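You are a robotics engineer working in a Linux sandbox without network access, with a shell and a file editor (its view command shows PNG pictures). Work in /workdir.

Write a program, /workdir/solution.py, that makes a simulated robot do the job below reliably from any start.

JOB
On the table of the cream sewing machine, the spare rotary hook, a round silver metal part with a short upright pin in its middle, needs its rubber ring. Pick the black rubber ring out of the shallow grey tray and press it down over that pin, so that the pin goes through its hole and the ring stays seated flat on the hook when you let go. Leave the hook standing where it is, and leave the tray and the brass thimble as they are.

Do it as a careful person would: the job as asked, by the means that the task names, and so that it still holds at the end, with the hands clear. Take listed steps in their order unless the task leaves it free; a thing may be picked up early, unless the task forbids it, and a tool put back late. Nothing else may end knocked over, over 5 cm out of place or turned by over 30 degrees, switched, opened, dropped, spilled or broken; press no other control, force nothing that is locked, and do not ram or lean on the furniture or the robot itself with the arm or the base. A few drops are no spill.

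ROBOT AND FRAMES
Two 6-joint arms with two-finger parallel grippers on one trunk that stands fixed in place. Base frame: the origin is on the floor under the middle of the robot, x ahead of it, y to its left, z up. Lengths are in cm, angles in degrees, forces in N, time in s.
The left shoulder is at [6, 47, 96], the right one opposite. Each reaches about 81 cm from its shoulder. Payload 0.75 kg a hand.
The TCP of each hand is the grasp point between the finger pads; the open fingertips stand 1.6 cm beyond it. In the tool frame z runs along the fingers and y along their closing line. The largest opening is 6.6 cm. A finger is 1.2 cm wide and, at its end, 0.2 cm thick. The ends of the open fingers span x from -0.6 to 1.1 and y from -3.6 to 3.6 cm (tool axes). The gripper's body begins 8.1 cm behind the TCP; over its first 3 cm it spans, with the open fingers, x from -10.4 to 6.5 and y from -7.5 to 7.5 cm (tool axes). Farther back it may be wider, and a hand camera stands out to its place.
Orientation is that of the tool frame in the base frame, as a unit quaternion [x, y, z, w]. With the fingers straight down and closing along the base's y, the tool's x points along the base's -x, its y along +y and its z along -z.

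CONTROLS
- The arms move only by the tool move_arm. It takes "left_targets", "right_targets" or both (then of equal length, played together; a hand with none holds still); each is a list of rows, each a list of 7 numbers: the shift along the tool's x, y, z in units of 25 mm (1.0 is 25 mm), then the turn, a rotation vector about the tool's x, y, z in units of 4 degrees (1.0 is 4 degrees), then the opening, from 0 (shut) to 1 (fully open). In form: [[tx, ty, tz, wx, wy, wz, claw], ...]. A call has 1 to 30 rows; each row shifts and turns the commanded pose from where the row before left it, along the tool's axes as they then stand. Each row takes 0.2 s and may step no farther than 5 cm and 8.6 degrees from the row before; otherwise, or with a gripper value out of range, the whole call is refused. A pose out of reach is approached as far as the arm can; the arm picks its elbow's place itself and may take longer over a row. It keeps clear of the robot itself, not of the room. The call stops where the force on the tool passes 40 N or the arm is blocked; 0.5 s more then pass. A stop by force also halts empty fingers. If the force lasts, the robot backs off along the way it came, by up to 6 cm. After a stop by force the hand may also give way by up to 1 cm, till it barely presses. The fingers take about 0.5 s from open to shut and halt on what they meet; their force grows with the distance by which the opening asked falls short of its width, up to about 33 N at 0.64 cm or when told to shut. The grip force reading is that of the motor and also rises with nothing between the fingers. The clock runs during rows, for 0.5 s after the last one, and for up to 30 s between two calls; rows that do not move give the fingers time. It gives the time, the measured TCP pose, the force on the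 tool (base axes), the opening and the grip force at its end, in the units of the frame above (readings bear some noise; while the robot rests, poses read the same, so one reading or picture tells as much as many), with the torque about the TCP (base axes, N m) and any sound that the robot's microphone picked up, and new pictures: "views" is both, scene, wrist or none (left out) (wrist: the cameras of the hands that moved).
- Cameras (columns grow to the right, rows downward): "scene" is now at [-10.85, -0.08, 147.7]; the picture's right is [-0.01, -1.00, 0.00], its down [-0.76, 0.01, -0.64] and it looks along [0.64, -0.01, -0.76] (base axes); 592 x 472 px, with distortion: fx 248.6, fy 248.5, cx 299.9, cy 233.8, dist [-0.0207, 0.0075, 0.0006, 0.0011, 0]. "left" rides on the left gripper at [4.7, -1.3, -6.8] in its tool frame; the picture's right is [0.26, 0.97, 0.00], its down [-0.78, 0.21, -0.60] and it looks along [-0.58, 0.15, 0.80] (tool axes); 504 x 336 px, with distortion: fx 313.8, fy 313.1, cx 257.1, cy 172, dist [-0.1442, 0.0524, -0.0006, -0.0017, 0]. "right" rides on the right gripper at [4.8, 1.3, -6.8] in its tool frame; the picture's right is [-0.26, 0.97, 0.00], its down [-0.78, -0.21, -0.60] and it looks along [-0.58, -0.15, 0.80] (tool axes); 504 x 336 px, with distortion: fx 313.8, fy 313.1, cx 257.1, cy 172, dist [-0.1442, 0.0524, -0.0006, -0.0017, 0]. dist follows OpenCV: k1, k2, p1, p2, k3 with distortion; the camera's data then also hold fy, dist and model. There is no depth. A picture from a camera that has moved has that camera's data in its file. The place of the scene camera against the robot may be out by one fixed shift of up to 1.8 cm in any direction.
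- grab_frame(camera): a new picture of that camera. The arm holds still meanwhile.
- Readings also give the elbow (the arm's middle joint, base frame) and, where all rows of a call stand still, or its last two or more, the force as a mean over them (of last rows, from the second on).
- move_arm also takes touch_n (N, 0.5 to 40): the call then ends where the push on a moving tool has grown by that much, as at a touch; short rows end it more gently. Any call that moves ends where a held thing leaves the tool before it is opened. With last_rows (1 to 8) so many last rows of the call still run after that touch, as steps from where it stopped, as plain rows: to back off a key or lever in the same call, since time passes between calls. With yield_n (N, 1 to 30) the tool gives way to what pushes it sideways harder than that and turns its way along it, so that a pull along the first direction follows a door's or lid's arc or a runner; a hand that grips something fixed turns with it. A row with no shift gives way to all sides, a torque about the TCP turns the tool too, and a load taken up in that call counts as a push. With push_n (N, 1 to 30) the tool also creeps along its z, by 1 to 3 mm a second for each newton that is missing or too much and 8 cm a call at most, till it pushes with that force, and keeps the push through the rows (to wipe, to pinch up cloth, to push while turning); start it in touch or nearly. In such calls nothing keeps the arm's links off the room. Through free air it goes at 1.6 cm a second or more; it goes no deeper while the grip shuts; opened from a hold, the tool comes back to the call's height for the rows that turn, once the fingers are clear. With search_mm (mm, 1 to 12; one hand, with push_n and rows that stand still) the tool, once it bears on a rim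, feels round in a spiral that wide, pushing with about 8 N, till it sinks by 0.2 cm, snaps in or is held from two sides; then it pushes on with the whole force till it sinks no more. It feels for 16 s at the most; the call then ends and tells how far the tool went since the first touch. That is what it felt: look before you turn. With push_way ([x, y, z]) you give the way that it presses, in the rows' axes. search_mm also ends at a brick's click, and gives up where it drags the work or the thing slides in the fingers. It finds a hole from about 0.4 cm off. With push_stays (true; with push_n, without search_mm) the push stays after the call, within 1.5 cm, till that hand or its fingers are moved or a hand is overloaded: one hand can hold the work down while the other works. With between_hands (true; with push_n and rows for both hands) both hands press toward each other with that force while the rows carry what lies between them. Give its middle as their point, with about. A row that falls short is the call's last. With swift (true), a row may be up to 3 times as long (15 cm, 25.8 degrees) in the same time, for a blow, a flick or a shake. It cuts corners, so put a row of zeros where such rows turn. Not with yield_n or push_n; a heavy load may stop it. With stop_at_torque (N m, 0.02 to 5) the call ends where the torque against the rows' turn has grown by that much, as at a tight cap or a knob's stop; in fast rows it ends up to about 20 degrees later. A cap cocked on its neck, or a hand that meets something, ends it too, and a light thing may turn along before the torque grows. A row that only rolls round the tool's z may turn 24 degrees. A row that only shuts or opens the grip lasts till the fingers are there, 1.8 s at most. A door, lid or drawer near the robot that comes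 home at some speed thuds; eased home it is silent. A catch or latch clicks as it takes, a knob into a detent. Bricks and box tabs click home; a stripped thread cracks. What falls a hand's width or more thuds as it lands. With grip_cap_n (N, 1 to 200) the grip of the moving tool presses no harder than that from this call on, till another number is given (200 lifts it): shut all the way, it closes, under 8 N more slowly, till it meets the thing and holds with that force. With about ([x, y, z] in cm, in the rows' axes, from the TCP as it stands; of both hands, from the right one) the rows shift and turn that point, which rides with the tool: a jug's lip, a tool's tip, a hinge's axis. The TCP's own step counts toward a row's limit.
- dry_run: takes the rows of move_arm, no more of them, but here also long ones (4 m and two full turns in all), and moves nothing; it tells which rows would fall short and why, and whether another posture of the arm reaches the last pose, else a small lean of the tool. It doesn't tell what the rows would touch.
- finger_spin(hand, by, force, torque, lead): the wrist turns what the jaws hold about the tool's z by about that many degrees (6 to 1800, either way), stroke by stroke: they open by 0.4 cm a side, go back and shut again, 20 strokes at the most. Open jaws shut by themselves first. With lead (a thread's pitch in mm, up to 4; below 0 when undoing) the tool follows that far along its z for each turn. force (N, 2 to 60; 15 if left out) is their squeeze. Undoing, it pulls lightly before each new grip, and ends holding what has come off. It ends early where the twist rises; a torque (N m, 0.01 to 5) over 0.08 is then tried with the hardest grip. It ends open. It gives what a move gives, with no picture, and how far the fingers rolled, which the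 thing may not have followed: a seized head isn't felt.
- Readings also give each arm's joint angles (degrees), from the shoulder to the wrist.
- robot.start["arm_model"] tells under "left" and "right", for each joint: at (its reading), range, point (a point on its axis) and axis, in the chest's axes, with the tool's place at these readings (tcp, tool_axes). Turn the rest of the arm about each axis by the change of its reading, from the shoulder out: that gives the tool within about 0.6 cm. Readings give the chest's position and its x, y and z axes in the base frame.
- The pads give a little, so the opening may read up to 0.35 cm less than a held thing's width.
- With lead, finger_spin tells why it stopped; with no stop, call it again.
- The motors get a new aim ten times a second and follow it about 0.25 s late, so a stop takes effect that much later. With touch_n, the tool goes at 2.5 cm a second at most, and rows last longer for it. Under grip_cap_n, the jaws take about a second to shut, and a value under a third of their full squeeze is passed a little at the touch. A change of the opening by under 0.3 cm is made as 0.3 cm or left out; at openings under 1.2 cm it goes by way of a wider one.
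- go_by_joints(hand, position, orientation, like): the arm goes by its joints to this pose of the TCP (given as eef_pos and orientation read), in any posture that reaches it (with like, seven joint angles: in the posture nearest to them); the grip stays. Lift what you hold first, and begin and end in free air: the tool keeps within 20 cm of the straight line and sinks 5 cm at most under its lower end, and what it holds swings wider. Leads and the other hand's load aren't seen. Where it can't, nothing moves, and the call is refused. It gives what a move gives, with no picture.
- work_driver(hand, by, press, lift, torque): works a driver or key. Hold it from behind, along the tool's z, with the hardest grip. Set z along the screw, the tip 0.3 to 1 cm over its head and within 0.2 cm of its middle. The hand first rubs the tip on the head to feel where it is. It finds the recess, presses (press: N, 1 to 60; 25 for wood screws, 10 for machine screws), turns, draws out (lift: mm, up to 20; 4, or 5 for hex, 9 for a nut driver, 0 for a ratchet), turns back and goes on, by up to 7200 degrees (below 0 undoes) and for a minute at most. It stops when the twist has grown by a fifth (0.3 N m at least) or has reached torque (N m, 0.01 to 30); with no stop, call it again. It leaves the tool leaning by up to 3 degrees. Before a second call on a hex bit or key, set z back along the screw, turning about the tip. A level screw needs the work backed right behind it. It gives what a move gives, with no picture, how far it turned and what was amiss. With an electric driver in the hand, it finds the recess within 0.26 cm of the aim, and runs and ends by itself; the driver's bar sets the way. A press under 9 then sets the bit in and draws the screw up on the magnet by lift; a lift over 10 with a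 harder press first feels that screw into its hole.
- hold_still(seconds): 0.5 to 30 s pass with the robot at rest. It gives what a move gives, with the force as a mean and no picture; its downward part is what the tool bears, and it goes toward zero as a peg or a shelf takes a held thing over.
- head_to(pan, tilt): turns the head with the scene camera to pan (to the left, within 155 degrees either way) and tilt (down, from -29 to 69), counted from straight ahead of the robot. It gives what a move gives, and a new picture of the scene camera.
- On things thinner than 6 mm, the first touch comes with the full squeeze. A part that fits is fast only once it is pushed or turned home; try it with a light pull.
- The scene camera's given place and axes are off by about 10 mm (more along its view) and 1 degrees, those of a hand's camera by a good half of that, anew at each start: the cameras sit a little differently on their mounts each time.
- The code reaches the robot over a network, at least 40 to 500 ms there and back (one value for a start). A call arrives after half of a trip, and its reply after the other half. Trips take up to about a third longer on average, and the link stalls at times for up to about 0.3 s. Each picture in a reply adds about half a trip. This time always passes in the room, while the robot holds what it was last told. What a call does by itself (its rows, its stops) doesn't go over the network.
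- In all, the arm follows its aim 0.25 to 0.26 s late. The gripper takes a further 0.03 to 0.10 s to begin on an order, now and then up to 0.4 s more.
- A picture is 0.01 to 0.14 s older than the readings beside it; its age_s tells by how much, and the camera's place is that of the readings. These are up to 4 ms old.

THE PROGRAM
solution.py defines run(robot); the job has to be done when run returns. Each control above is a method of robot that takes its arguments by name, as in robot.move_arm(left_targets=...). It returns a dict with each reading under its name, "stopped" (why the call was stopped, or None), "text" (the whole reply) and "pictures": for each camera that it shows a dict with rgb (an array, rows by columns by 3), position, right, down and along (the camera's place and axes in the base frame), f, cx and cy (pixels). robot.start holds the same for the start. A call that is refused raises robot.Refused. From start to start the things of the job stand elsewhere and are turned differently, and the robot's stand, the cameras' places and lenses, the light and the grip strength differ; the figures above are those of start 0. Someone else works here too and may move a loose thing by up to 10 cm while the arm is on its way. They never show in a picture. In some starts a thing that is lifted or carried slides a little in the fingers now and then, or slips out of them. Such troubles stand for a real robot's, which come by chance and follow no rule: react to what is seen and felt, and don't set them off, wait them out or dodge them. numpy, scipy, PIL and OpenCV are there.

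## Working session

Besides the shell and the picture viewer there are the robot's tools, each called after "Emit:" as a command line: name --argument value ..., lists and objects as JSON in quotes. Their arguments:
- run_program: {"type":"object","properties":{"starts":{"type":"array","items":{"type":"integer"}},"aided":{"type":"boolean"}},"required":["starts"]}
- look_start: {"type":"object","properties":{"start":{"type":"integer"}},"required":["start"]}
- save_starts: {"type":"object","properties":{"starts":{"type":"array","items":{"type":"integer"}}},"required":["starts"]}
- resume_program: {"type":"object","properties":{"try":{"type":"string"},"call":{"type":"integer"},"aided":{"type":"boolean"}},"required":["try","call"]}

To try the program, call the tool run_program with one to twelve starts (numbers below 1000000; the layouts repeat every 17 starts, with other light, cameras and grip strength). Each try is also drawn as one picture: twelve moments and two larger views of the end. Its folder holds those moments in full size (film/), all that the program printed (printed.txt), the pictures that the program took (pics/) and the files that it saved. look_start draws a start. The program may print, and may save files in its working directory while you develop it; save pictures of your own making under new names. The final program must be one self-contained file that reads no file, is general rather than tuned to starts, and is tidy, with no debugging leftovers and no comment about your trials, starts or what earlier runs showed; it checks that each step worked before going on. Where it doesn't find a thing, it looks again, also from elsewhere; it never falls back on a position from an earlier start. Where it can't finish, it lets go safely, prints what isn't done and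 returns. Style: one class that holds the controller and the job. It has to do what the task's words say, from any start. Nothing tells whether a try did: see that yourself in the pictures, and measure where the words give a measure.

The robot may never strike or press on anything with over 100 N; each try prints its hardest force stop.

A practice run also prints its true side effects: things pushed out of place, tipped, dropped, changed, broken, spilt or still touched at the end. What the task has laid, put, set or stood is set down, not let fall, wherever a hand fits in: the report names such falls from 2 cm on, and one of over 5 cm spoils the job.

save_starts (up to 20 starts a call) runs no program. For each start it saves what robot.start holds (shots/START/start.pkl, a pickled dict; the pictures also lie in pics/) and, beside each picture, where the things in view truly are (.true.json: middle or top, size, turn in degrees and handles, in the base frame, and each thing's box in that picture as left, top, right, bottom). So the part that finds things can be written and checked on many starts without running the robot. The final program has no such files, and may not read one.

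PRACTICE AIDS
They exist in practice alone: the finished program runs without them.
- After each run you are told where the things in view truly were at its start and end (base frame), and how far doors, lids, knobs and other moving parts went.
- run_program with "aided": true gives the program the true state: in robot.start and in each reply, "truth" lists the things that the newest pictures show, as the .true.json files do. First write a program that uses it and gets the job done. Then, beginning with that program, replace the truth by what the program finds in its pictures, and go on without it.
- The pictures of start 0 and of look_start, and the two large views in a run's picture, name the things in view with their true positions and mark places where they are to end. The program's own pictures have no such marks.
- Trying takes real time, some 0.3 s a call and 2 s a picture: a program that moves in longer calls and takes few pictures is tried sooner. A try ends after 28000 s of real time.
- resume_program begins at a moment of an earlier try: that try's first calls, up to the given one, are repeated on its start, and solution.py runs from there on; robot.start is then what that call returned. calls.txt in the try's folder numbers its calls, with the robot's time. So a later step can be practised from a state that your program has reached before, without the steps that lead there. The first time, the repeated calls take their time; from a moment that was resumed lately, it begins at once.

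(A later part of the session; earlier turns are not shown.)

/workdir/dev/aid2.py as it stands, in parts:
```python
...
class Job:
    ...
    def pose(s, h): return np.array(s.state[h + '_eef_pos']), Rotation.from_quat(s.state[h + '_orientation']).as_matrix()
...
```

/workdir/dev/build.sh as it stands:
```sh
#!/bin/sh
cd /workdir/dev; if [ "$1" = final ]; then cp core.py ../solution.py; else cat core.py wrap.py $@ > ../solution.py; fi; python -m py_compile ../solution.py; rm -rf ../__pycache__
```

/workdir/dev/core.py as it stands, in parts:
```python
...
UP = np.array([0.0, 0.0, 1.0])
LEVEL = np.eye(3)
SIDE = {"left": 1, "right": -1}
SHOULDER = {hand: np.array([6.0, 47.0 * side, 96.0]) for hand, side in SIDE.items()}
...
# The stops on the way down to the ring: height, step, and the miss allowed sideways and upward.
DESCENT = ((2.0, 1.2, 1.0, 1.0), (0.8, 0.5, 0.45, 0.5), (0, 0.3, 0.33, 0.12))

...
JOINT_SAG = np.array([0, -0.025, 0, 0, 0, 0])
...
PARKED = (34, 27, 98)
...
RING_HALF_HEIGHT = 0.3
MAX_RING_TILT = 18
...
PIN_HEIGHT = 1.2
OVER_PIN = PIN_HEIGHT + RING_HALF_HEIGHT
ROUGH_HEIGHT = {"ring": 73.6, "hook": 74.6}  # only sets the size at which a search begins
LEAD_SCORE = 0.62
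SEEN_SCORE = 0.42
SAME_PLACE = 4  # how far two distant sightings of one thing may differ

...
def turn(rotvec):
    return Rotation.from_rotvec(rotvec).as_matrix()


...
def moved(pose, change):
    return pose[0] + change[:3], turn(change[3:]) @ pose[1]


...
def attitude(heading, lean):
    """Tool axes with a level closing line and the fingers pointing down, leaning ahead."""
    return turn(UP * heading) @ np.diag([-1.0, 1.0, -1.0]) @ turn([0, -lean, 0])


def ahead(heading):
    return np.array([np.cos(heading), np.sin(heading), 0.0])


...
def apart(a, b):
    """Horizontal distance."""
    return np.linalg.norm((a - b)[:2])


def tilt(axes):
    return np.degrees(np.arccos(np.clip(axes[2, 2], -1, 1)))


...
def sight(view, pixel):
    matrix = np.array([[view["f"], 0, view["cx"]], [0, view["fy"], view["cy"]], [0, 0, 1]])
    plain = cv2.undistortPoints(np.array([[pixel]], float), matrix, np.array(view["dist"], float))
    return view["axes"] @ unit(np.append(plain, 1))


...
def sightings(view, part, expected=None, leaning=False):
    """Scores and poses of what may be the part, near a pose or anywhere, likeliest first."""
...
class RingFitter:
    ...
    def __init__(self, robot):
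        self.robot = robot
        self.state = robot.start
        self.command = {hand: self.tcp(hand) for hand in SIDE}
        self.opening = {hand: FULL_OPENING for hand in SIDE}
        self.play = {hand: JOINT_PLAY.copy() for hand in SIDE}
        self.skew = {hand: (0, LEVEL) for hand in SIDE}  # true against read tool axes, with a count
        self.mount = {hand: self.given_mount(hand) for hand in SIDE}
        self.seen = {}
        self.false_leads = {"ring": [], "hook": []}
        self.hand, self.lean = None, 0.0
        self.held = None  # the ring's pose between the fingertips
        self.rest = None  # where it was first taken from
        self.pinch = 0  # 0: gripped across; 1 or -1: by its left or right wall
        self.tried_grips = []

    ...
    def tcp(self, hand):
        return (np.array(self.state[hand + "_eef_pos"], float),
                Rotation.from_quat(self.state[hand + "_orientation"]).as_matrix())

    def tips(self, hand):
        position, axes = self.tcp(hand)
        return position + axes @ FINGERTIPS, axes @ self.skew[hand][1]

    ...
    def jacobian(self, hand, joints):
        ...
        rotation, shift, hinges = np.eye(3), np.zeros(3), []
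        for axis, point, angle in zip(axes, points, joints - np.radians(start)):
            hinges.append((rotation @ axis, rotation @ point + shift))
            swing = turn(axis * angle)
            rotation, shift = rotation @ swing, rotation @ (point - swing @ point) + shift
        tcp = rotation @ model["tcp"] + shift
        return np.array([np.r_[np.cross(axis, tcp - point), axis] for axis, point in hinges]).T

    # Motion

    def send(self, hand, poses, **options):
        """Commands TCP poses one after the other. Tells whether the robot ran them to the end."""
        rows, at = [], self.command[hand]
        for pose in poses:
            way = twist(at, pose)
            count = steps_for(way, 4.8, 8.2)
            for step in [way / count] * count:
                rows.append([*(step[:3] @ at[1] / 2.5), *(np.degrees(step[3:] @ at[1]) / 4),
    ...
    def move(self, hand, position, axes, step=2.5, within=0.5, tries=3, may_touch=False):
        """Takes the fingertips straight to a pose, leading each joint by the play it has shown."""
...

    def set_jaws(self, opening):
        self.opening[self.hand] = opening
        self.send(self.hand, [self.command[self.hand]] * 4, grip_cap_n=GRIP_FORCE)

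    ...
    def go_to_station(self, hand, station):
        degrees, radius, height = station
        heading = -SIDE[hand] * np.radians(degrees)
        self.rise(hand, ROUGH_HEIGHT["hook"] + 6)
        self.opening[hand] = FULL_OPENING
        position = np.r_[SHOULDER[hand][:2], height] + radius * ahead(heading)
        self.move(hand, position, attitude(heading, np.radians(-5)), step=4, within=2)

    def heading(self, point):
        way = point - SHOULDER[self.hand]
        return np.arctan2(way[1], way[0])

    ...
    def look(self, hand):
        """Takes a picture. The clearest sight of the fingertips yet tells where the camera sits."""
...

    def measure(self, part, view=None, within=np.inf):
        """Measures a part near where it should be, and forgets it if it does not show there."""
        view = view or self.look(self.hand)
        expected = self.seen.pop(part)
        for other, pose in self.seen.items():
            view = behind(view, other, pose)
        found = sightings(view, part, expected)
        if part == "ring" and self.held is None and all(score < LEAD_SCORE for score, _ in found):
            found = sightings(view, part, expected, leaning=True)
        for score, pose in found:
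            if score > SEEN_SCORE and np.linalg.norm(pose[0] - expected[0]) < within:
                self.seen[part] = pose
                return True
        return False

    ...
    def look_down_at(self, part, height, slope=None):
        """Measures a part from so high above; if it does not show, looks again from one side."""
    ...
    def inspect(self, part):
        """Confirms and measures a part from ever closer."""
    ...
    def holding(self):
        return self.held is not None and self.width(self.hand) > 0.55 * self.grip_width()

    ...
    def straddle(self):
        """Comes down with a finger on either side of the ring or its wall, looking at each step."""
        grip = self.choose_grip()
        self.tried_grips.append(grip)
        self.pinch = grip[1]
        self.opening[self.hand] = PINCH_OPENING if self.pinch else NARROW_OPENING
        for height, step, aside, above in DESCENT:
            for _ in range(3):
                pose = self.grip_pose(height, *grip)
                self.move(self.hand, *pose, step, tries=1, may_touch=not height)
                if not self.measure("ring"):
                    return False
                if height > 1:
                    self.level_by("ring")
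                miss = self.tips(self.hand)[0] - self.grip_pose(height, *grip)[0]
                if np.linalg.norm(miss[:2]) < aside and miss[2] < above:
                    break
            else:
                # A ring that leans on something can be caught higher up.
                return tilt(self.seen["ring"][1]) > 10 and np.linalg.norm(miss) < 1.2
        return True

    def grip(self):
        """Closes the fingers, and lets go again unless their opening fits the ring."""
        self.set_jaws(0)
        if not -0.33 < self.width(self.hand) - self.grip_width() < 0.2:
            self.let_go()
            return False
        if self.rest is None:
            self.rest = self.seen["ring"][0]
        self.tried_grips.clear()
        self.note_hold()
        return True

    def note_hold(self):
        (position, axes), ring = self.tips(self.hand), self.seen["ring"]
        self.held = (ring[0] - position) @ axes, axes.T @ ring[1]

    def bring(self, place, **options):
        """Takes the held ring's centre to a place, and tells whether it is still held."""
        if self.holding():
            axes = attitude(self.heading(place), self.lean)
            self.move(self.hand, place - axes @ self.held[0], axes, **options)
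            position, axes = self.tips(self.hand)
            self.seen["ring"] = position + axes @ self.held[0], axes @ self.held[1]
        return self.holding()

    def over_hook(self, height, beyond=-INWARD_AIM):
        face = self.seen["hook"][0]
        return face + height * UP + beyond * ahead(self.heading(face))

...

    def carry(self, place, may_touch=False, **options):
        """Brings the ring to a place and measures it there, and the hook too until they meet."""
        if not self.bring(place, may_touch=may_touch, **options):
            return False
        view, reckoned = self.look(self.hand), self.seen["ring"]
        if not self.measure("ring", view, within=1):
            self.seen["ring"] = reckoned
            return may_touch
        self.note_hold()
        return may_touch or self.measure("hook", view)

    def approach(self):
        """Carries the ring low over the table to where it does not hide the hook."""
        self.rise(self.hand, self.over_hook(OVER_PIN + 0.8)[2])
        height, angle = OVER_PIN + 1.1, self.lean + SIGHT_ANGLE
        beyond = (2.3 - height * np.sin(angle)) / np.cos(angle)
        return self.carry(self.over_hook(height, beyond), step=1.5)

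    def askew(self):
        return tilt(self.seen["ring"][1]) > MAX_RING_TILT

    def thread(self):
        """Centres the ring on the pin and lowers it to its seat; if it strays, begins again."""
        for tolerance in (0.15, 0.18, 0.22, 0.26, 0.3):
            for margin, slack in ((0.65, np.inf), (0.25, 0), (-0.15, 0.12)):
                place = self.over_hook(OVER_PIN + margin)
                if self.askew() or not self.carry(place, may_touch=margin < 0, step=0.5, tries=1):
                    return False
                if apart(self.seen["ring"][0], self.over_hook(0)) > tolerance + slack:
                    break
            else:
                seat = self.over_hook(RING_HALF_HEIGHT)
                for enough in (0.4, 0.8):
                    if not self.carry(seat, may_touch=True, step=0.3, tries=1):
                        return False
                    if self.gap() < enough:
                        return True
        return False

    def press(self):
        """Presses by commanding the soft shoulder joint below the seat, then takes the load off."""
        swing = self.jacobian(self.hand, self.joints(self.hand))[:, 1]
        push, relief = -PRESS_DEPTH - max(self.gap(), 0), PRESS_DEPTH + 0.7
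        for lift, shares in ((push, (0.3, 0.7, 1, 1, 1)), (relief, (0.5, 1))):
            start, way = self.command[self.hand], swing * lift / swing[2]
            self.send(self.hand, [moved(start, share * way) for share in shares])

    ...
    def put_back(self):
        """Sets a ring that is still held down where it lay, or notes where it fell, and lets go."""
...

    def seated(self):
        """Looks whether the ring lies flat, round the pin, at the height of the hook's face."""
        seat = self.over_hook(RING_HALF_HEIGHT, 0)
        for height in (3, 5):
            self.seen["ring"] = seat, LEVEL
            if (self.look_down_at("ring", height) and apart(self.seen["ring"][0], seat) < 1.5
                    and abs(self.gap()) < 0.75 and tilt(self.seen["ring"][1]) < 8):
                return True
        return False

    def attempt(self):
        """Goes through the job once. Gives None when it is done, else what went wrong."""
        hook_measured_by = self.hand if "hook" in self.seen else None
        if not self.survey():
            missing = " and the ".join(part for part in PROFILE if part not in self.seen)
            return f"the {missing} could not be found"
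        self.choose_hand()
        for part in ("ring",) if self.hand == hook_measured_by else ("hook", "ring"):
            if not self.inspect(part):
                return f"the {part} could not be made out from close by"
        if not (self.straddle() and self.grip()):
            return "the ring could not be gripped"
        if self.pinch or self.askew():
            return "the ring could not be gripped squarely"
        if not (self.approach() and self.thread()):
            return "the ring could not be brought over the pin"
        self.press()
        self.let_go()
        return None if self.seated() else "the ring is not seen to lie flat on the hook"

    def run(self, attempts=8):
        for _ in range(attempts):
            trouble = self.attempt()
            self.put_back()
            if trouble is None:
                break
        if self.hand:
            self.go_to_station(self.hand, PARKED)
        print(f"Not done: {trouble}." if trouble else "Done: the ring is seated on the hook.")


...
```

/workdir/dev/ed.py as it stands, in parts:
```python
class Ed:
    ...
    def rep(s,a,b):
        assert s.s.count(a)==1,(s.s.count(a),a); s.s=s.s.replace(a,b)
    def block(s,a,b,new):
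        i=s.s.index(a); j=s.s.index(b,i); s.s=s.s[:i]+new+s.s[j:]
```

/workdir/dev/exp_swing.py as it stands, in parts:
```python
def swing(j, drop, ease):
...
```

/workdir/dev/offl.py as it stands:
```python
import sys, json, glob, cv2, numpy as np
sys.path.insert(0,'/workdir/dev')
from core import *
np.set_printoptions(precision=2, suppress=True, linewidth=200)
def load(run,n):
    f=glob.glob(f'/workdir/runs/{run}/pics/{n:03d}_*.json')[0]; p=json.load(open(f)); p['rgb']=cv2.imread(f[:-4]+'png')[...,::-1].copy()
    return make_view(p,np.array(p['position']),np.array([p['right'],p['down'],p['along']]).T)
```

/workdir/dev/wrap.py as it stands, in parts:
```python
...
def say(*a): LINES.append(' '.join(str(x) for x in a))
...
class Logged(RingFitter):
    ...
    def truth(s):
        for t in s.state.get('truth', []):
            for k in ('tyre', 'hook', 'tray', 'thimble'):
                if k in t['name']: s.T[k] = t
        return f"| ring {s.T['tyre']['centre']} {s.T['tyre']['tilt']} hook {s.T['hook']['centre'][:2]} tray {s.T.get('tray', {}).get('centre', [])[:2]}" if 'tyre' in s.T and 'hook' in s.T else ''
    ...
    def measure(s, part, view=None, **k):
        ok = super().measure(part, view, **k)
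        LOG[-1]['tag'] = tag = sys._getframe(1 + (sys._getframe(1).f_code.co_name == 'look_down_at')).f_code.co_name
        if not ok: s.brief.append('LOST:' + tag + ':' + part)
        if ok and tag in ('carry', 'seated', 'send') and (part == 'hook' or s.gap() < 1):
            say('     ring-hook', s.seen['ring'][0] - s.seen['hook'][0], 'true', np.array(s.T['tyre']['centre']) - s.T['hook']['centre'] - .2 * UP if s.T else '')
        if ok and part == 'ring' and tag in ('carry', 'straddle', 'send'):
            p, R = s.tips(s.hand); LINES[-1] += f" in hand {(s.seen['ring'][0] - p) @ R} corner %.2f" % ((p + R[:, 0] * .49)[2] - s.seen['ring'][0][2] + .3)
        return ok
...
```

```bash
cd /workdir/dev && python3 - <<'E'
import pickle, numpy as np
np.set_printoptions(precision=2, suppress=True, linewidth=220)
D=np.degrees
allo=[]
for r in ('221013','302'):
    out=pickle.load(open(f'../runs/037_start{r}/swing.pkl','rb')); allo+=out
for k in range(4):
    s=[o for o in allo if o[2]==k]
    e=np.array([o[3] for o in s]); print(k,'rms',np.sqrt((e**2).mean(0)),'p95 planar %.2f'%np.percentile(np.hypot(e[:,0],e[:,1]),95),'dq rms',np.sqrt((D([o[4] for o in s])**2).mean(0)))
out=allo[:192]
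for o in out:
    if o[2]==3 and o[1] in (62,56): print(o[1],o[3],'dq',D(o[4]).round(1),'lag0',D(o[5]).round(1),'lag1',D(o[6]).round(1),'lo',D(o[7][0,[2,4]]).round(1),'hi',D(o[7][1,[2,4]]).round(1))
E
```

```text
0 rms [0.14 0.07 0.17] p95 planar 0.29 dq rms [0.11 0.88 0.46 0.33 1.16 0.42]
1 rms [0.11 0.09 0.19] p95 planar 0.26 dq rms [0.12 0.89 0.27 0.26 0.32 0.35]
2 rms [0.09 0.04 0.17] p95 planar 0.20 dq rms [0.05 0.88 0.25 0.16 0.31 0.22]
3 rms [0.09 0.05 0.2 ] p95 planar 0.17 dq rms [0.06 0.88 0.18 0.16 0.29 0.2 ]
62 [-0.   -0.01 -0.39] dq [ 0.   1.1  0.1  0.  -0.1 -0.7] lag0 [ 0.   0.1 -0.2 -0.1  0.4  0.3] lag1 [-0.   0.3 -0.3  0.2 -0.1  0.3] lo [-0.4 -0.3] hi [-0.2 -0.2]
62 [-0.07 -0.   -0.19] dq [ 0.   0.8  0.1  0.  -0.2 -0.3] lag0 [ 0.1 -2.   0.2  0.4 -0.  -0. ] lag1 [ 0.   0.5 -0.2  0.1 -0.2  0.2] lo [-0.4 -0.3] hi [ 0.2 -0.2]
62 [ 0.    0.01 -0.09] dq [ 0.   0.8  0.1  0.  -0.2  0. ] lag0 [-0.2  0.7  0.3 -0.1 -0.1  0.2] lag1 [-0.1  0.7 -0.2  0.5  0.  -0.3] lo [-0.3 -0.4] hi [ 0.3 -0.3]
62 [-0.02  0.06  0.01] dq [ 0.   0.8  0.  -0.2 -0.1  0. ] lag0 [-0.2  1.  -1.4  0.2  0.6  0.1] lag1 [-0.   1.  -0.9  0.4  0.4 -0.1] lo [-1.4  0.2] hi [-0.5  0.6]
62 [ 0.06  0.1  -0.  ] dq [ 0.   0.7  0.2 -0.4 -0.6  0.1] lag0 [ 0.1  0.9 -0.4  0.2  0.2  0.2] lag1 [-0.   1.  -0.9  0.2  0.6  0.3] lo [-1.  0.] hi [-0.4  0.1]
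62 [ 0.06 -0.01  0.13] dq [ 0.1  0.6  0.  -0.4 -0.4  0.5] lag0 [ 0.2  0.9 -0.7 -0.6  0.   0.9] lag1 [-0.1  1.  -0.7  0.   0.4  0.2] lo [-1.1  0. ] hi [-0.4  0.3]
62 [ 0.06 -0.03  0.24] dq [ 0.1  0.5  0.   0.  -0.3  0.2] lag0 [ 0.1 -1.4 -0.9  0.   0.9  0. ] lag1 [-0.2  1.1 -1.   0.2  0.6 -0.3] lo [-1.5  0.5] hi [-0.9  0.7]
62 [-0.09  0.05 -0.46] dq [ 0.   1.2  0.1 -0.2  0.1  0. ] lag0 [-0.3 -0.4 -0.5  0.2  0.4 -0.1] lag1 [-0.1  0.8 -1.  -0.1  0.7  0.3] lo [-1.2  0.4] hi [-0.5  0.9]
62 [-0.26  0.04 -0.79] dq [ 0.   1.2  0.5 -0.1 -0.1  0. ] lag0 [-0.2 -2.   0.   0.   0.   0.1] lag1 [-0.1  1.  -1.3  0.2  0.6  0.1] lo [-1.3  0. ] hi [0.  0.6]
62 [-0.12  0.07 -0.21] dq [ 0.   0.9  0.  -0.2  0.3  0.4] lag0 [-0.  -1.3 -0.9 -0.1  0.5  0.1] lag1 [-0.1  1.  -1.1  0.2  0.2 -0.1] lo [-1.6  0.5] hi [-0.9  0.8]
62 [-0.01  0.05 -0.01] dq [ 0.   0.7  0.  -0.1  0.   0.2] lag0 [-0.2 -1.3 -1.1 -0.3  0.8  0.5] lag1 [-0.1  1.2 -1.3  0.1  0.5 -0.1] lo [-1.7  0.5] hi [-1.1  0.6]
62 [-0.1   0.02  0.35] dq [-0.1  0.2  0.4  0.  -0.2 -0.3] lag0 [-0.  -1.3 -1.  -0.3  0.6  0.4] lag1 [-0.2  1.7 -1.9  0.1  0.9  0.2] lo [-1.9  0.6] hi [-1.   0.8]
56 [-0.    0.04 -0.31] dq [ 0.   1.1  0.2  0.1 -0.2  0. ] lag0 [ 0.2 -1.8  0.1  0.3 -0.2  0.1] lag1 [ 0.1  0.6 -0.5  0.3  0.3 -0.1] lo [-0.6 -0.2] hi [ 0.1 -0. ]
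56 [0.12 0.   0.11] dq [ 0.   0.8 -0.2  0.  -0.2  0. ] lag0 [-0.1  0.6 -0.7  0.1  0.3  0. ] lag1 [-0.   0.6 -0.2  0.3  0.1  0.1] lo [-0.7 -0.2] hi [-0.  -0.1]
56 [0.15 0.02 0.16] dq [ 0.   0.6  0.   0.  -0.4  0. ] lag0 [ 0.   0.5 -0.1  0.2 -0.2  0.1] lag1 [ 0.1  0.6 -0.1  0.3  0.3  0.1] lo [-0.3 -0.2] hi [-0.1 -0. ]
56 [-0.05 -0.16  0.  ] dq [-0.2  0.7  0.2  0.3 -0.2 -0.4] lag0 [-0.2  0.8 -0.1  0.4  0.1 -0.2] lag1 [ 0.2  0.8 -0.5 -0.   0.2  0.5] lo [-0.7  0.1] hi [-0.1  0.2]
56 [ 0.25 -0.01  0.41] dq [ 0.   0.4  0.1  0.  -0.8  0. ] lag0 [-0.2  0.5 -0.6  0.4 -0.7 -0.4] lag1 [-0.   0.9 -0.2  0.2  0.4  0. ] lo [-0.6 -0.7] hi [ 0.1 -0.1]
56 [-0.09 -0.   -0.19] dq [0.  0.9 0.  0.  0.  0. ] lag0 [-0.1  0.6  0.3  0.5 -0.4 -0.1] lag1 [ 0.   0.5 -0.4  0.2 -0.1  0. ] lo [-0.7 -0.4] hi [0.3 0.1]
56 [-0.07  0.07 -0.07] dq [ 0.1  1.  -0.3  0.   0.5  0. ] lag0 [ 0.1  0.8 -1.1  0.2  0.1  0. ] lag1 [ 0.1  0.5 -0.3  0.1 -0.3  0.2] lo [-1.1  0.1] hi [-0.2  0.4]
56 [-0.16 -0.01 -0.01] dq [ 0.   0.5  0.5  0.  -0.2  0.5] lag0 [ 0.1  0.5  0.4  0.3 -0.4  0.3] lag1 [ 0.   0.8 -0.5  0.2 -0.2 -0.2] lo [-0.2 -0.5] hi [ 0.4 -0.4]
56 [-0.14 -0.07 -0.5 ] dq [-0.1  1.1  0.5  0.1 -0.2  0.1] lag0 [-0.4 -2.2  0.9  0.6 -0.9 -0.2] lag1 [-0.1  0.2 -0.1  0.1 -0.3 -0.1] lo [-0.4 -0.9] hi [0.9 0.1]
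56 [-0.   -0.    0.08] dq [ 0.   0.8 -0.1  0.  -0.1 -0.1] lag0 [-0.2  0.4 -0.5  0.1 -0.3 -0. ] lag1 [-0.1  0.4 -0.1  0.2 -0.4 -0.3] lo [-0.5 -0.3] hi [ 0.  -0.2]
56 [ 0.03 -0.01  0.1 ] dq [ 0.   0.7  0.1  0.  -0.3  0. ] lag0 [-0.2  0.4 -0.2  0.4  0.  -0.5] lag1 [-0.3  0.5  0.2  0.3 -0.2 -0.4] lo [-0.2 -0.5] hi [ 0.8 -0.4]
56 [-0.12 -0.08  0.  ] dq [-0.1  0.8  0.1  0.1  0.2  0. ] lag0 [-0.5 -1.9  0.   0.7  0.1 -0.4] lag1 [-0.2  0.6 -0.1  0.4 -0.2 -0.4] lo [-0.2 -0.1] hi [0.  0.1]
```

```bash
cd /workdir/dev && cat > exp_nudge.py <<'E'

def nudge(j, change, ease, n=6, hold=2):
    hand = j.hand
    here, joints, lag = j.tcp(hand), j.joints(hand), j.lag(hand)
    low, high = j.play[hand]; low = low + JOINT_SAG * joints
    rest = lag + np.clip((low + high) / 2 - lag, -ease, ease)
    goal = np.select([change > 0, change < 0], [high, low], rest) + change
    poses = [moved(here, j.jacobian(hand, joints + d / 2) @ d) for d in np.linspace(lag, goal, n + 1)[1:]]
    j.send(hand, poses + poses[-1:] * hold)
def run(robot):
    j = Logged(robot); rnd = np.random.default_rng(int(robot.start['left_eef_pos'][0] * 100)); out = []
    for hand, reach, lean in (('left', 62, 27), ('right', 51, 21), ('left', 43, 0), ('right', 56, 10)):
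        j.go_to_station('left' if hand == 'right' else 'right', PARKED); j.hand = hand; j.lean = np.radians(lean)
        a = -SIDE[hand] * np.radians(58); R = turn(UP * a)
        p = np.r_[SHOULDER[hand][:2], 81] + reach * ahead(a)
        j.move(hand, p + 5 * UP, attitude(a, j.lean)); j.move(hand, p + UP, attitude(a, j.lean))
        res = {k: [] for k in range(3)}
        for n in range(18):
            k = n % 3
            j.move(hand, p + rnd.normal(0, .3, 3), attitude(a, j.lean), step=.5, tries=1)
            for _ in range(2):
                p0 = j.tips(hand)[0]; aim = p0 + ahead(rnd.uniform(0, 6.3)) * rnd.uniform(.15, .4)
                J = j.jacobian(hand, j.joints(hand))[:3]; way = J[:, 1] / J[2, 1]
                if k == 0: j.move(hand, aim, attitude(a, j.lean), step=.5, tries=1)
                elif k == 2: j.move(hand, aim, j.tips(hand)[1], step=.5, tries=1)
                else:
                    c = np.zeros(6); c[[0, 1, 4]] = np.linalg.solve(J[:, [0, 1, 4]], aim - p0); c[1] = 0
                    nudge(j, c, np.radians(.25))
                d = j.tips(hand)[0] - aim
                res[k].append(np.r_[((d - way * d[2]) @ R)[:2], d[2]])
        for k in res: r = np.array(res[k]); print(hand, reach, k, 'rms', np.sqrt((r ** 2).mean(0)), 'max', abs(r).max(0))
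E
./build.sh exp_nudge.py
cat > seat_scores.py <<'E'
from offl import *
import os
from multiprocessing import Pool
def one(d):
    run=os.path.basename(d); ns=sorted(int(os.path.basename(f)[:3]) for f in glob.glob(d+'/pics/*.json'))
    out=[]
    for n in ns[-4:-1]:
        v=load(run,n); guess=v['position']+sight(v,(257,128))*9.6
        f=sightings(v,'ring',(guess,LEVEL)); out.append(f[0][0] if f else 0)
    return out
ds=sorted(sum([glob.glob(f'/workdir/runs/{r}_*') for r in ('024','025','032')],[]))
with Pool(4) as p: r=np.array(p.map(one,ds))
for k in range(3): print(np.sort(r[:,k])[:10])
E
python3 seat_scores.py
```

```text
[0.64 0.66 0.71 0.73 0.73 0.73 0.74 0.74 0.74 0.75]
[0.34 0.59 0.67 0.68 0.69 0.71 0.71 0.72 0.72 0.72]
[0.39 0.46 0.51 0.52 0.52 0.56 0.59 0.59 0.6  0.62]
```

Emit:
run_program --starts '[221013,302]' --aided true

```text
start 221013: the program ran to its end; ended at 450 s after 228 calls; force stops 0; side effects: none; picture: runs/038_start221013/film.png
truly, at the start (base frame, cm): new winder tyre middle [54.0, 2.2, 73.7], turned -90.0 degrees; new rotary hook middle [36.0, -7.4, 74.4], turned -24.0 degrees; new thimble middle [47.0, -13.8, 74.0], turned -90.0 degrees; label tray middle [54.0, 2.2, 73.5], turned 0.0 degrees; coverstitch machine foot lifter middle [69.9, -6.3, 92.2], turned to 70.0 degrees (shut 0.0, open 70.0); coverstitch machine needle bar middle [72.0, -15.0, 88.6], slid to 0.0 (shut 0.0, open 2.4); coverstitch machine presser foot middle [72.0, -13.5, 86.3], slid to 1.2 (shut 0.0, open 1.2)
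truly, at the end (base frame, cm): new winder tyre middle [54.0, 2.2, 73.7], turned -90.0 degrees; new rotary hook middle [36.0, -7.4, 74.4], turned -24.0 degrees; new thimble middle [47.0, -13.8, 74.0], turned -90.0 degrees; label tray middle [54.0, 2.2, 73.5], turned 0.0 degrees; coverstitch machine foot lifter middle [69.9, -6.3, 92.2], turned to 70.0 degrees (shut 0.0, open 70.0); coverstitch machine presser foot middle [72.0, -13.5, 86.3], slid to 1.2 (shut 0.0, open 1.2)
truly, parts that move: coverstitch machine foot lifter turns from 0 (shut) to 70 (open) degrees: 70 at the start, 70 to 70 on the way, 70 at the end; coverstitch machine needle bar slides from 0 (shut) to 24 (open) mm: 0 at the start, 0 to 0 on the way, 0 at the end; coverstitch machine presser foot slides from 0 (shut) to 12 (open) mm: 12 at the start, 12 to 12 on the way, 12 at the end
left 62 0 rms [0.09 0.1  0.05] max [0.15 0.18 0.08]
left 62 1 rms [0.09 0.11 0.11] max [0.18 0.24 0.17]
left 62 2 rms [0.11 0.07 0.13] max [0.25 0.17 0.35]
right 51 0 rms [0.09 0.08 0.09] max [0.18 0.16 0.21]
right 51 1 rms [0.09 0.09 0.09] max [0.2  0.24 0.15]
right 51 2 rms [0.1  0.09 0.08] max [0.17 0.21 0.19]
left 43 0 rms [0.12 0.1  0.08] max [0.35 0.25 0.16]
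left 43 1 rms [0.17 0.08 0.04] max [0.42 0.15 0.06]
left 43 2 rms [0.16 0.11 0.08] max [0.36 0.22 0.2 ]
right 56 0 rms [0.1  0.12 0.13] max [0.18 0.23 0.35]
right 56 1 rms [0.08 0.11 0.08] max [0.15 0.26 0.2 ]
right 56 2 rms [0.1  0.11 0.09] max [0.22 0.22 0.19]

start 302: the program ran to its end; ended at 458 s after 228 calls; force stops 0; side effects: none; picture: runs/038_start302/film.png
truly, at the start (base frame, cm): new winder tyre middle [54.0, 2.2, 73.7], turned -90.0 degrees; new rotary hook middle [36.0, -7.4, 74.4], turned -24.0 degrees; new thimble middle [47.0, -13.8, 74.0], turned -90.0 degrees; label tray middle [54.0, 2.2, 73.5], turned 0.0 degrees; coverstitch machine foot lifter middle [69.9, -6.3, 92.2], turned to 70.0 degrees (shut 0.0, open 70.0); coverstitch machine needle bar middle [72.0, -15.0, 88.6], slid to 0.0 (shut 0.0, open 2.4); coverstitch machine presser foot middle [72.0, -13.5, 86.3], slid to 1.2 (shut 0.0, open 1.2)
truly, at the end (base frame, cm): new winder tyre middle [54.0, 2.2, 73.7], turned -90.0 degrees; new rotary hook middle [36.0, -7.4, 74.4], turned -24.0 degrees; new thimble middle [47.0, -13.8, 74.0], turned -90.0 degrees; label tray middle [54.0, 2.2, 73.5], turned 0.0 degrees; coverstitch machine foot lifter middle [69.9, -6.3, 92.2], turned to 70.0 degrees (shut 0.0, open 70.0); coverstitch machine presser foot middle [72.0, -13.5, 86.3], slid to 1.2 (shut 0.0, open 1.2)
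truly, parts that move: coverstitch machine foot lifter turns from 0 (shut) to 70 (open) degrees: 70 at the start, 70 to 70 on the way, 70 at the end; coverstitch machine needle bar slides from 0 (shut) to 24 (open) mm: 0 at the start, 0 to 0 on the way, 0 at the end; coverstitch machine presser foot slides from 0 (shut) to 12 (open) mm: 12 at the start, 12 to 12 on the way, 12 at the end
left 62 0 rms [0.09 0.04 0.17] max [0.25 0.09 0.37]
left 62 1 rms [0.09 0.09 0.14] max [0.19 0.22 0.25]
left 62 2 rms [0.1  0.06 0.09] max [0.24 0.12 0.2 ]
right 51 0 rms [0.12 0.12 0.1 ] max [0.26 0.19 0.19]
right 51 1 rms [0.07 0.08 0.09] max [0.2  0.2  0.15]
right 51 2 rms [0.07 0.06 0.1 ] max [0.13 0.13 0.27]
left 43 0 rms [0.06 0.07 0.06] max [0.12 0.12 0.1 ]
left 43 1 rms [0.08 0.08 0.04] max [0.17 0.14 0.12]
left 43 2 rms [0.1  0.09 0.05] max [0.2  0.21 0.11]
right 56 0 rms [0.08 0.07 0.16] max [0.19 0.13 0.41]
right 56 1 rms [0.09 0.08 0.13] max [0.18 0.14 0.4 ]
right 56 2 rms [0.04 0.09 0.07] max [0.12 0.18 0.13]
```

```bash
cd /workdir/dev && ./build.sh final; cat ed.py
```

```text
class Ed:
    def __init__(s,f): s.f=f; s.s=open(f).read()
    def __enter__(s): return s
    def __exit__(s,t,*a):
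        if t is None: open(s.f,'w').write(s.s)
    def rep(s,a,b):
        assert s.s.count(a)==1,(s.s.count(a),a); s.s=s.s.replace(a,b)
    def block(s,a,b,new):
        i=s.s.index(a); j=s.s.index(b,i); s.s=s.s[:i]+new+s.s[j:]
```

```bash
cd /workdir/dev && python3 - <<'E'
from ed import Ed
with Ed('core.py') as e:
    e.rep("DESCENT = ((2.0, 1.2, 1.0, 1.0), (0.8,", "DESCENT = ((4.0, 2.5, 1.0, 1.0), (2.0, 1.2, 1.0, 1.0), (0.8,")
    e.rep("SEEN_SCORE = 0.42\n", "HELD_SCORE = 0.5\nSEEN_SCORE = 0.42\n")
    e.rep("OVER_PIN = PIN_HEIGHT + RING_HALF_HEIGHT\n", "OVER_PIN = PIN_HEIGHT + RING_HALF_HEIGHT\nENTRY_GAP = 0.95  # so far above its seat the ring begins to surround the pin\nTHREADED_GAP = 0.7\n")
    e.rep("        self.rest = None  # where it was first taken from\n", "        self.rest = None  # where it was first taken from\n        self.stand = None  # where the hook stood then\n")
    e.rep('            self.rest = self.seen["ring"][0]\n', '            self.rest, self.stand = self.seen["ring"][0], self.seen["hook"][0]\n')
    e.rep("    def set_jaws(self, opening):", '''    def swing(self, drop):
        """Lowers the hand by the shoulder alone, the surest way: the other joints stay put."""
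        hand, play = self.hand, self.play[self.hand]
        here, joints, lag = self.tcp(hand), self.joints(hand), self.lag(hand)
        aim = lag + np.clip(play.mean(0) - lag, -0.005, 0.005)
        aim[1] = max(play[1, 1], lag[1]) - drop / self.shoulder_way()[2]
        poses = [moved(here, self.jacobian(hand, joints + lead / 2) @ lead)
                 for lead in np.linspace(lag, aim, 7)[1:]]
        self.send(hand, poses + poses[-1:] * 2)

    def set_jaws(self, opening):''')
    e.rep("    # Motion\n", '''    def shoulder_way(self):
        """How the hand shifts and turns for each radian of the joint that lowers the arm."""
        return self.jacobian(self.hand, self.joints(self.hand))[:, 1]

    # Motion
''')
    e.rep("def measure(self, part, view=None, within=np.inf):", "def measure(self, part, view=None, within=np.inf, least=SEEN_SCORE):")
    e.rep("if score > SEEN_SCORE and np.linalg.norm(pose[0] - expected[0]) < within:", "if score > least and np.linalg.norm(pose[0] - expected[0]) < within:")
    e.rep('''                if not self.measure("ring"):
                    return False
                if height > 1:''', '''                if not self.measure("ring", within=max(height, 1.5)):
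                    return False
                if height > 1:''')
    e.rep('''            position, axes = self.tips(self.hand)
            self.seen["ring"] = position + axes @ self.held[0], axes @ self.held[1]
        return self.holding()
''', '''        return self.holding()
''')
    e.block("    def carry(self", "    def approach(self", '''    def askew(self):
        return tilt(self.seen["ring"][1]) > MAX_RING_TILT

    def check_hold(self, view=None):
        """Tells whether the ring shows clearly, and about level, where the fingers hold it."""
        position, axes = self.tips(self.hand)
        self.seen["ring"] = reckoned = position + axes @ self.held[0], axes @ self.held[1]
        if not (self.holding() and self.measure("ring", view, within=1, least=HELD_SCORE)):
            self.seen["ring"] = reckoned
            return False
        self.note_hold()
        return not self.askew()

    def carry(self, place, **options):
        """Brings the ring to a place over the hook and measures both from there."""
        if not self.bring(place, **options):
            return False
        view = self.look(self.hand)
        return self.check_hold(view) and self.measure("hook", view)

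''')
    i = e.s.index("    def approach(self"); a = e.s.index("    def askew(self", i); b = e.s.index("    def press(self")
    e.s = e.s[:a] + '''    def course(self, gap):
        """The place, so far above the seat, on the shoulder's swing onto the pin."""
        way = self.shoulder_way()[:3]
        return self.over_hook(RING_HALF_HEIGHT + ENTRY_GAP) + (gap - ENTRY_GAP) * way / way[2]

    def off_course(self):
        return apart(self.seen["ring"][0], self.course(self.gap()))

    def enter(self):
        """Swings the ring down until the pin is through it. Stops if it strays or tips."""
        for gap in (ENTRY_GAP, THREADED_GAP - 0.15, THREADED_GAP - 0.25):
            self.swing(self.gap() - gap)
            if not self.check_hold():
                return False
            if self.gap() < THREADED_GAP or self.off_course() > 0.25:
                break
        return self.gap() < THREADED_GAP

    def sink(self):
        """Slides the ring down the pin, which may hide much of it."""
        for enough in (0.4, 0.6):
            if self.bring(self.over_hook(RING_HALF_HEIGHT), step=0.3, tries=1, may_touch=True):
                self.check_hold()
                if self.gap() < enough:
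                    return True
        return False

    def thread(self):
        """Lines the ring up with the pin and lowers it to its seat; if it strays, begins again."""
        for tolerance in np.linspace(0.12, 0.24, 12):
            gap = PIN_HEIGHT + np.clip(self.gap() - PIN_HEIGHT, 0.35, 0.6)
            if not self.carry(self.course(gap), step=0.5, tries=1):
                return False
            if self.off_course() < tolerance and self.enter() and self.sink():
                return True
        return False

''' + e.s[b:]
    e.rep('''        swing = self.jacobian(self.hand, self.joints(self.hand))[:, 1]
''', '''        way = self.shoulder_way()
''')
    e.rep('''            start, way = self.command[self.hand], swing * lift / swing[2]
            self.send(self.hand, [moved(start, share * way) for share in shares])''', '''            start = self.command[self.hand]
            self.send(self.hand, [moved(start, share * lift * way / way[2]) for share in shares])''')
    e.block("    def seated(self", "    def attempt(self", '''    def on_seat(self):
        """Whether the ring was last seen flat, round the pin, at the height of the hook's face."""
        place, axes = self.seen["ring"]
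        return apart(place, self.seen["hook"][0]) < 1.5 and abs(self.gap()) < 0.75 and tilt(axes) < 8

    def check_seat(self):
        for height in (3, 5):
            self.seen["ring"] = self.over_hook(RING_HALF_HEIGHT), LEVEL
            if self.look_down_at("ring", height) and self.on_seat():
                return True
        return False

''')
    e.rep("        if not (self.approach() and self.thread()):", "        if not self.on_seat() and not (self.approach() and self.thread()):")
    e.rep("None if self.seated() else", "None if self.check_seat() else")
    e.rep('''else "Done: the ring is seated on the hook.")
''', '''else "The ring is seated on the hook.")
        if not trouble and apart(self.seen["hook"][0], self.stand) > 3:
            print("The hook no longer stands where it stood.")
''')
with Ed('wrap.py') as e:
    e.rep("        if not ok: s.brief.append('LOST:'", "        if tag == 'check_hold': LOG[-1]['step'] = sys._getframe(2).f_code.co_name; LOG[-1]['tag'] = tag = 'carry'; s.brief.append(LOG[-1]['step'][0] + ('%.1f' % s.gap() if ok and LOG[-1]['step'] != 'carry' else '') + ('/T%d' % s.T['tyre']['tilt'] if s.T and s.T['tyre']['tilt'] > 4 else ''))\n        if not ok: s.brief.append('LOST:'")
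    e.rep("('carry', 'seated', 'send')", "('carry', 'check_seat', 'send')")
E
awk 'length>100{print FILENAME": "FNR}' core.py; ./build.sh
```

```text
core.py: 861
```

Emit:
run_program --starts '[221013,302,47,1,12,7]' --aided true

```text
start 221013: the program ran to its end; ended at 104 s after 50 calls; force stops 0; side effects: none; picture: runs/039_start221013/film.png
truly, at the start (base frame, cm): new winder tyre middle [54.0, 2.2, 73.7], turned -90.0 degrees; new rotary hook middle [36.0, -7.4, 74.4], turned -24.0 degrees; new thimble middle [47.0, -13.8, 74.0], turned -90.0 degrees; label tray middle [54.0, 2.2, 73.5], turned 0.0 degrees; coverstitch machine foot lifter middle [69.9, -6.3, 92.2], turned to 70.0 degrees (shut 0.0, open 70.0); coverstitch machine needle bar middle [72.0, -15.0, 88.6], slid to 0.0 (shut 0.0, open 2.4); coverstitch machine presser foot middle [72.0, -13.5, 86.3], slid to 1.2 (shut 0.0, open 1.2)
truly, at the end (base frame, cm): new winder tyre middle [36.0, -7.4, 74.9], turned -108.0 degrees; new rotary hook middle [36.1, -7.4, 74.4], turned -24.0 degrees; new thimble middle [47.0, -13.8, 74.0], turned -90.0 degrees
truly, parts that move: coverstitch machine foot lifter turns from 0 (shut) to 70 (open) degrees: 70 at the start, 70 to 70 on the way, 70 at the end; coverstitch machine needle bar slides from 0 (shut) to 24 (open) mm: 0 at the start, 0 to 0 on the way, 0 at the end; coverstitch machine presser foot slides from 0 (shut) to 12 (open) mm: 12 at the start, 12 to 12 on the way, 12 at the end; coverstitch machine first tension knob turns from 0 (shut) to 180 (open) degrees: 90 at the start, 90 to 90 on the way, 90 at the end; coverstitch machine looper cover turns from 0 (shut) to 85 (open) degrees: 0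 at the start, 0 to 0 on the way, 0 at the end; coverstitch machine feed dog slides from -6 (shut) to 6 (open) mm: 0 at the start, 0 to 0 on the way, 0 at the end
The ring is seated on the hook.
left mount 1.00 26 Fmax 36 c c e0.8 e0.4 s LOST:carry:ring [None]

start 302: the program ran to its end; ended at 99 s after 51 calls; force stops 0; side effects: none; picture: runs/039_start302/film.png
truly, at the start (base frame, cm): new winder tyre middle [54.0, 2.2, 73.7], turned -90.0 degrees; new rotary hook middle [36.0, -7.4, 74.4], turned -24.0 degrees; new thimble middle [47.0, -13.8, 74.0], turned -90.0 degrees; label tray middle [54.0, 2.2, 73.5], turned 0.0 degrees; coverstitch machine foot lifter middle [69.9, -6.3, 92.2], turned to 70.0 degrees (shut 0.0, open 70.0); coverstitch machine needle bar middle [72.0, -15.0, 88.6], slid to 0.0 (shut 0.0, open 2.4); coverstitch machine presser foot middle [72.0, -13.5, 86.3], slid to 1.2 (shut 0.0, open 1.2)
truly, at the end (base frame, cm): new winder tyre middle [36.1, -7.4, 74.9], turned -108.0 degrees; new rotary hook middle [36.1, -7.4, 74.4], turned -24.0 degrees; new thimble middle [47.0, -13.8, 74.0], turned -90.0 degrees
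truly, parts that move: coverstitch machine foot lifter turns from 0 (shut) to 70 (open) degrees: 70 at the start, 70 to 70 on the way, 70 at the end; coverstitch machine needle bar slides from 0 (shut) to 24 (open) mm: 0 at the start, 0 to 0 on the way, 0 at the end; coverstitch machine presser foot slides from 0 (shut) to 12 (open) mm: 12 at the start, 12 to 12 on the way, 12 at the end; coverstitch machine first tension knob turns from 0 (shut) to 180 (open) degrees: 90 at the start, 90 to 90 on the way, 90 at the end; coverstitch machine looper cover turns from 0 (shut) to 85 (open) degrees: 0 at the start, 0 to 0 on the way, 0 at the end; coverstitch machine feed dog slides from -6 (shut) to 6 (open) mm: 0 at the start, 0 to 0 on the way, 0 at the end
The ring is seated on the hook.
left mount 0.99 26 Fmax 33 c c c c e0.9 e0.4 s-0.1 [None]

start 47: the program ran to its end; ended at 101 s after 55 calls; force stops 0; side effects: none; picture: runs/039_start47/film.png
truly, at the start (base frame, cm): new winder tyre middle [54.0, 2.2, 73.7], turned -90.0 degrees; new rotary hook middle [36.0, -7.4, 74.4], turned -24.0 degrees; new thimble middle [47.0, -13.8, 74.0], turned -90.0 degrees; coverstitch machine foot lifter middle [69.9, -6.3, 92.2], turned to 70.0 degrees (shut 0.0, open 70.0); coverstitch machine needle bar middle [72.0, -15.0, 88.6], slid to 0.0 (shut 0.0, open 2.4); coverstitch machine presser foot middle [72.0, -13.5, 86.3], slid to 1.2 (shut 0.0, open 1.2); label tray middle [54.0, 2.2, 73.5], turned 0.0 degrees
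truly, at the end (base frame, cm): new winder tyre middle [35.8, -7.4, 74.9], turned -109.0 degrees; new rotary hook middle [36.0, -7.5, 74.4], turned -24.0 degrees; new thimble middle [47.0, -13.8, 74.0], turned -90.0 degrees
truly, parts that move: coverstitch machine foot lifter turns from 0 (shut) to 70 (open) degrees: 70 at the start, 70 to 70 on the way, 70 at the end; coverstitch machine needle bar slides from 0 (shut) to 24 (open) mm: 0 at the start, 0 to 0 on the way, 0 at the end; coverstitch machine presser foot slides from 0 (shut) to 12 (open) mm: 12 at the start, 12 to 12 on the way, 12 at the end; coverstitch machine first tension knob turns from 0 (shut) to 180 (open) degrees: 90 at the start, 90 to 90 on the way, 90 at the end; coverstitch machine feed dog slides from -6 (shut) to 6 (open) mm: 0 at the start, 0 to 0 on the way, 0 at the end
The ring is seated on the hook.
left mount 0.89 26 Fmax 31 c c c c e1.1 e0.5 s-0.1 [None]

start 1: the program ran to its end; ended at 79 s after 46 calls; force stops 0; side effects: none; picture: runs/039_start1/film.png
truly, at the start (base frame, cm): new winder tyre middle [39.0, 5.0, 73.7], turned -90.0 degrees; new rotary hook middle [28.5, 17.0, 74.4], turned 95.0 degrees; new thimble middle [32.0, -11.0, 74.0], turned -90.0 degrees; label tray middle [39.0, 5.0, 73.5], turned 0.0 degrees; coverstitch machine foot lifter middle [59.9, 3.7, 92.2], turned to 70.0 degrees (shut 0.0, open 70.0); coverstitch machine needle bar middle [62.0, -5.0, 88.6], slid to 0.0 (shut 0.0, open 2.4); coverstitch machine presser foot middle [62.0, -3.5, 86.3], slid to 1.2 (shut 0.0, open 1.2)
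truly, at the end (base frame, cm): new winder tyre middle [28.5, 17.1, 74.9], turned -91.0 degrees; new rotary hook middle [28.5, 17.1, 74.4], turned 95.0 degrees; new thimble middle [32.0, -11.0, 74.0], turned -90.0 degrees; label tray middle [39.0, 5.0, 73.5], turned 0.0 degrees; coverstitch machine foot lifter middle [59.9, 3.7, 92.2], turned to 70.0 degrees (shut 0.0, open 70.0); coverstitch machine needle bar middle [62.0, -5.0, 88.6], slid to 0.0 (shut 0.0, open 2.4)
truly, parts that move: coverstitch machine foot lifter turns from 0 (shut) to 70 (open) degrees: 70 at the start, 70 to 70 on the way, 70 at the end; coverstitch machine needle bar slides from 0 (shut) to 24 (open) mm: 0 at the start, 0 to 0 on the way, 0 at the end; coverstitch machine presser foot slides from 0 (shut) to 12 (open) mm: 12 at the start, 12 to 12 on the way, 12 at the end; coverstitch machine looper cover turns from 0 (shut) to 85 (open) degrees: 0 at the start, 0 to 0 on the way, 0 at the end
The ring is seated on the hook.
left mount 1.00 0 Fmax 26 c c c e1.0 e0.7 s0.2 [None]

start 12: the program ran to its end; ended at 88 s after 49 calls; force stops 0; side effects: none; picture: runs/039_start12/film.png
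truly, at the start (base frame, cm): new winder tyre middle [53.0, -5.0, 73.7], turned -90.0 degrees; new rotary hook middle [31.5, -2.9, 74.4], turned -100.0 degrees; new thimble middle [46.0, -21.0, 74.0], turned -90.0 degrees; coverstitch machine needle bar middle [67.0, -15.0, 88.6], slid to 0.0 (shut 0.0, open 2.4); coverstitch machine presser foot middle [67.0, -13.5, 86.3], slid to 1.2 (shut 0.0, open 1.2); coverstitch machine foot lifter middle [64.9, -6.3, 92.2], turned to 70.0 degrees (shut 0.0, open 70.0); coverstitch machine feed dog middle [67.0, -14.9, 81.6], slid to 0.0 (shut -0.6, open 0.6); coverstitch machine first tension knob middle [76.0, -19.1, 100.5], turned to 90.0 degrees (shut 0.0, open 180.0); label tray middle [53.0, -5.0, 73.5], turned 0.0 degrees; coverstitch machine looper cover middle [79.0, -22.2, 77.2], turned to 0.0 degrees (shut 0.0, open 85.0)
truly, at the end (base frame, cm): new winder tyre middle [31.5, -2.9, 74.9], turned -72.0 degrees; new rotary hook middle [31.4, -3.0, 74.4], turned -99.0 degrees; new thimble middle [46.0, -21.0, 74.0], turned -90.0 degrees; coverstitch machine presser foot middle [67.0, -13.5, 86.3], slid to 1.2 (shut 0.0, open 1.2); label tray middle [53.0, -5.0, 73.5], turned 0.0 degrees; coverstitch machine foot lifter middle [64.9, -6.3, 92.2], turned to 70.0 degrees (shut 0.0, open 70.0)
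truly, parts that move: coverstitch machine needle bar slides from 0 (shut) to 24 (open) mm: 0 at the start, 0 to 0 on the way, 0 at the end; coverstitch machine presser foot slides from 0 (shut) to 12 (open) mm: 12 at the start, 12 to 12 on the way, 12 at the end; coverstitch machine foot lifter turns from 0 (shut) to 70 (open) degrees: 70 at the start, 70 to 70 on the way, 70 at the end; coverstitch machine feed dog slides from -6 (shut) to 6 (open) mm: 0 at the start, 0 to 0 on the way, 0 at the end; coverstitch machine first tension knob turns from 0 (shut) to 180 (open) degrees: 90 at the start, 90 to 90 on the way, 90 at the end; coverstitch machine looper cover turns from 0 (shut) to 85 (open) degrees: 0 at the start, 0 to 0 on the way, 0 at the end; coverstitch machine stitch dial turns from 0 (shut) to 140 (open) degrees: 70 at the start, 70 to 70 on the way, 70 at the end
The ring is seated on the hook.
right mount 0.94 20 Fmax 29 c c e0.9 e0.4 s-0.0 [None]

start 7: the program ran to its end; ended at 79 s after 44 calls; force stops 0; side effects: none; picture: runs/039_start7/film.png
truly, at the start (base frame, cm): new winder tyre middle [49.0, 20.8, 73.7], turned -90.0 degrees; new rotary hook middle [33.7, 19.7, 74.4], turned 155.0 degrees; new thimble middle [42.0, 4.8, 74.0], turned -90.0 degrees; label tray middle [49.0, 20.8, 73.5], turned 0.0 degrees
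truly, at the end (base frame, cm): new winder tyre middle [33.6, 19.7, 74.9], turned -105.0 degrees; new rotary hook middle [33.6, 19.7, 74.4], turned 155.0 degrees; label tray middle [49.0, 20.8, 73.5], turned 0.0 degrees; new thimble middle [42.0, 4.8, 74.0], turned -90.0 degrees
truly, parts that move: coverstitch machine looper cover turns from 0 (shut) to 85 (open) degrees: 0 at the start, 0 to 0 on the way, 0 at the end
The ring is seated on the hook.
left mount 0.94 0 Fmax 21 c c e1.0 e0.7 s-0.0 [None]
```

```bash
cd /workdir/dev && python3 - <<'E'
from ed import Ed
with Ed('core.py') as e:
    e.rep('''        place, axes = self.seen["ring"]
        return apart(place, self.seen["hook"][0]) < 1.5 and abs(self.gap()) < 0.75 and tilt(axes) < 8''','''        (centre, axes), face = self.seen["ring"], self.seen["hook"][0]
        return apart(centre, face) < 1.5 and abs(self.gap()) < 0.75 and tilt(axes) < 8''')
E
cat > inject_cycle.py <<'E'

BIASES = [None, None, None, None, (0.5, 0), (-0.5, 0), (0, 0.5), (0.65, 0)]
def run(robot):
    j = Logged(robot); j.truth(); plain_course, plain_swing = j.course, j.swing; bias = [None]
    def course(gap):
        p = plain_course(gap)
        return p if bias[0] is None else p + turn(UP * j.heading(p)) @ [*bias[0], 0]
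    def swing(drop):
        plain_swing(drop + (0.15 if bias[0] else 0)); bias[0] = None
    j.course, j.swing = course, swing
    try:
        for b in BIASES:
            bias[0] = b; say('CYCLE', b)
            for _ in range(5):
                trouble = j.attempt(); j.put_back()
                if trouble is None: break
            print(b or '-', len(LOG), j.T['tyre']['centre'][2], j.T['hook']['centre'][:2], *j.brief); j.brief.clear()
            if trouble or b is BIASES[-1] and b: break
            if not any(j.inspect('ring') and j.straddle() and j.grip() for _ in range(3) if 'ring' in j.seen): print('no reset', j.brief); break
            j.put_back(); j.brief.clear()
        j.go_to_station(j.hand, PARKED)
    finally:
        pickle.dump((LOG, j.moves), open('log.pkl', 'wb')); open('trace.txt', 'w').write('\n'.join(LINES) + '\n')
E
./build.sh inject_cycle.py
```

```text
(no output)
```

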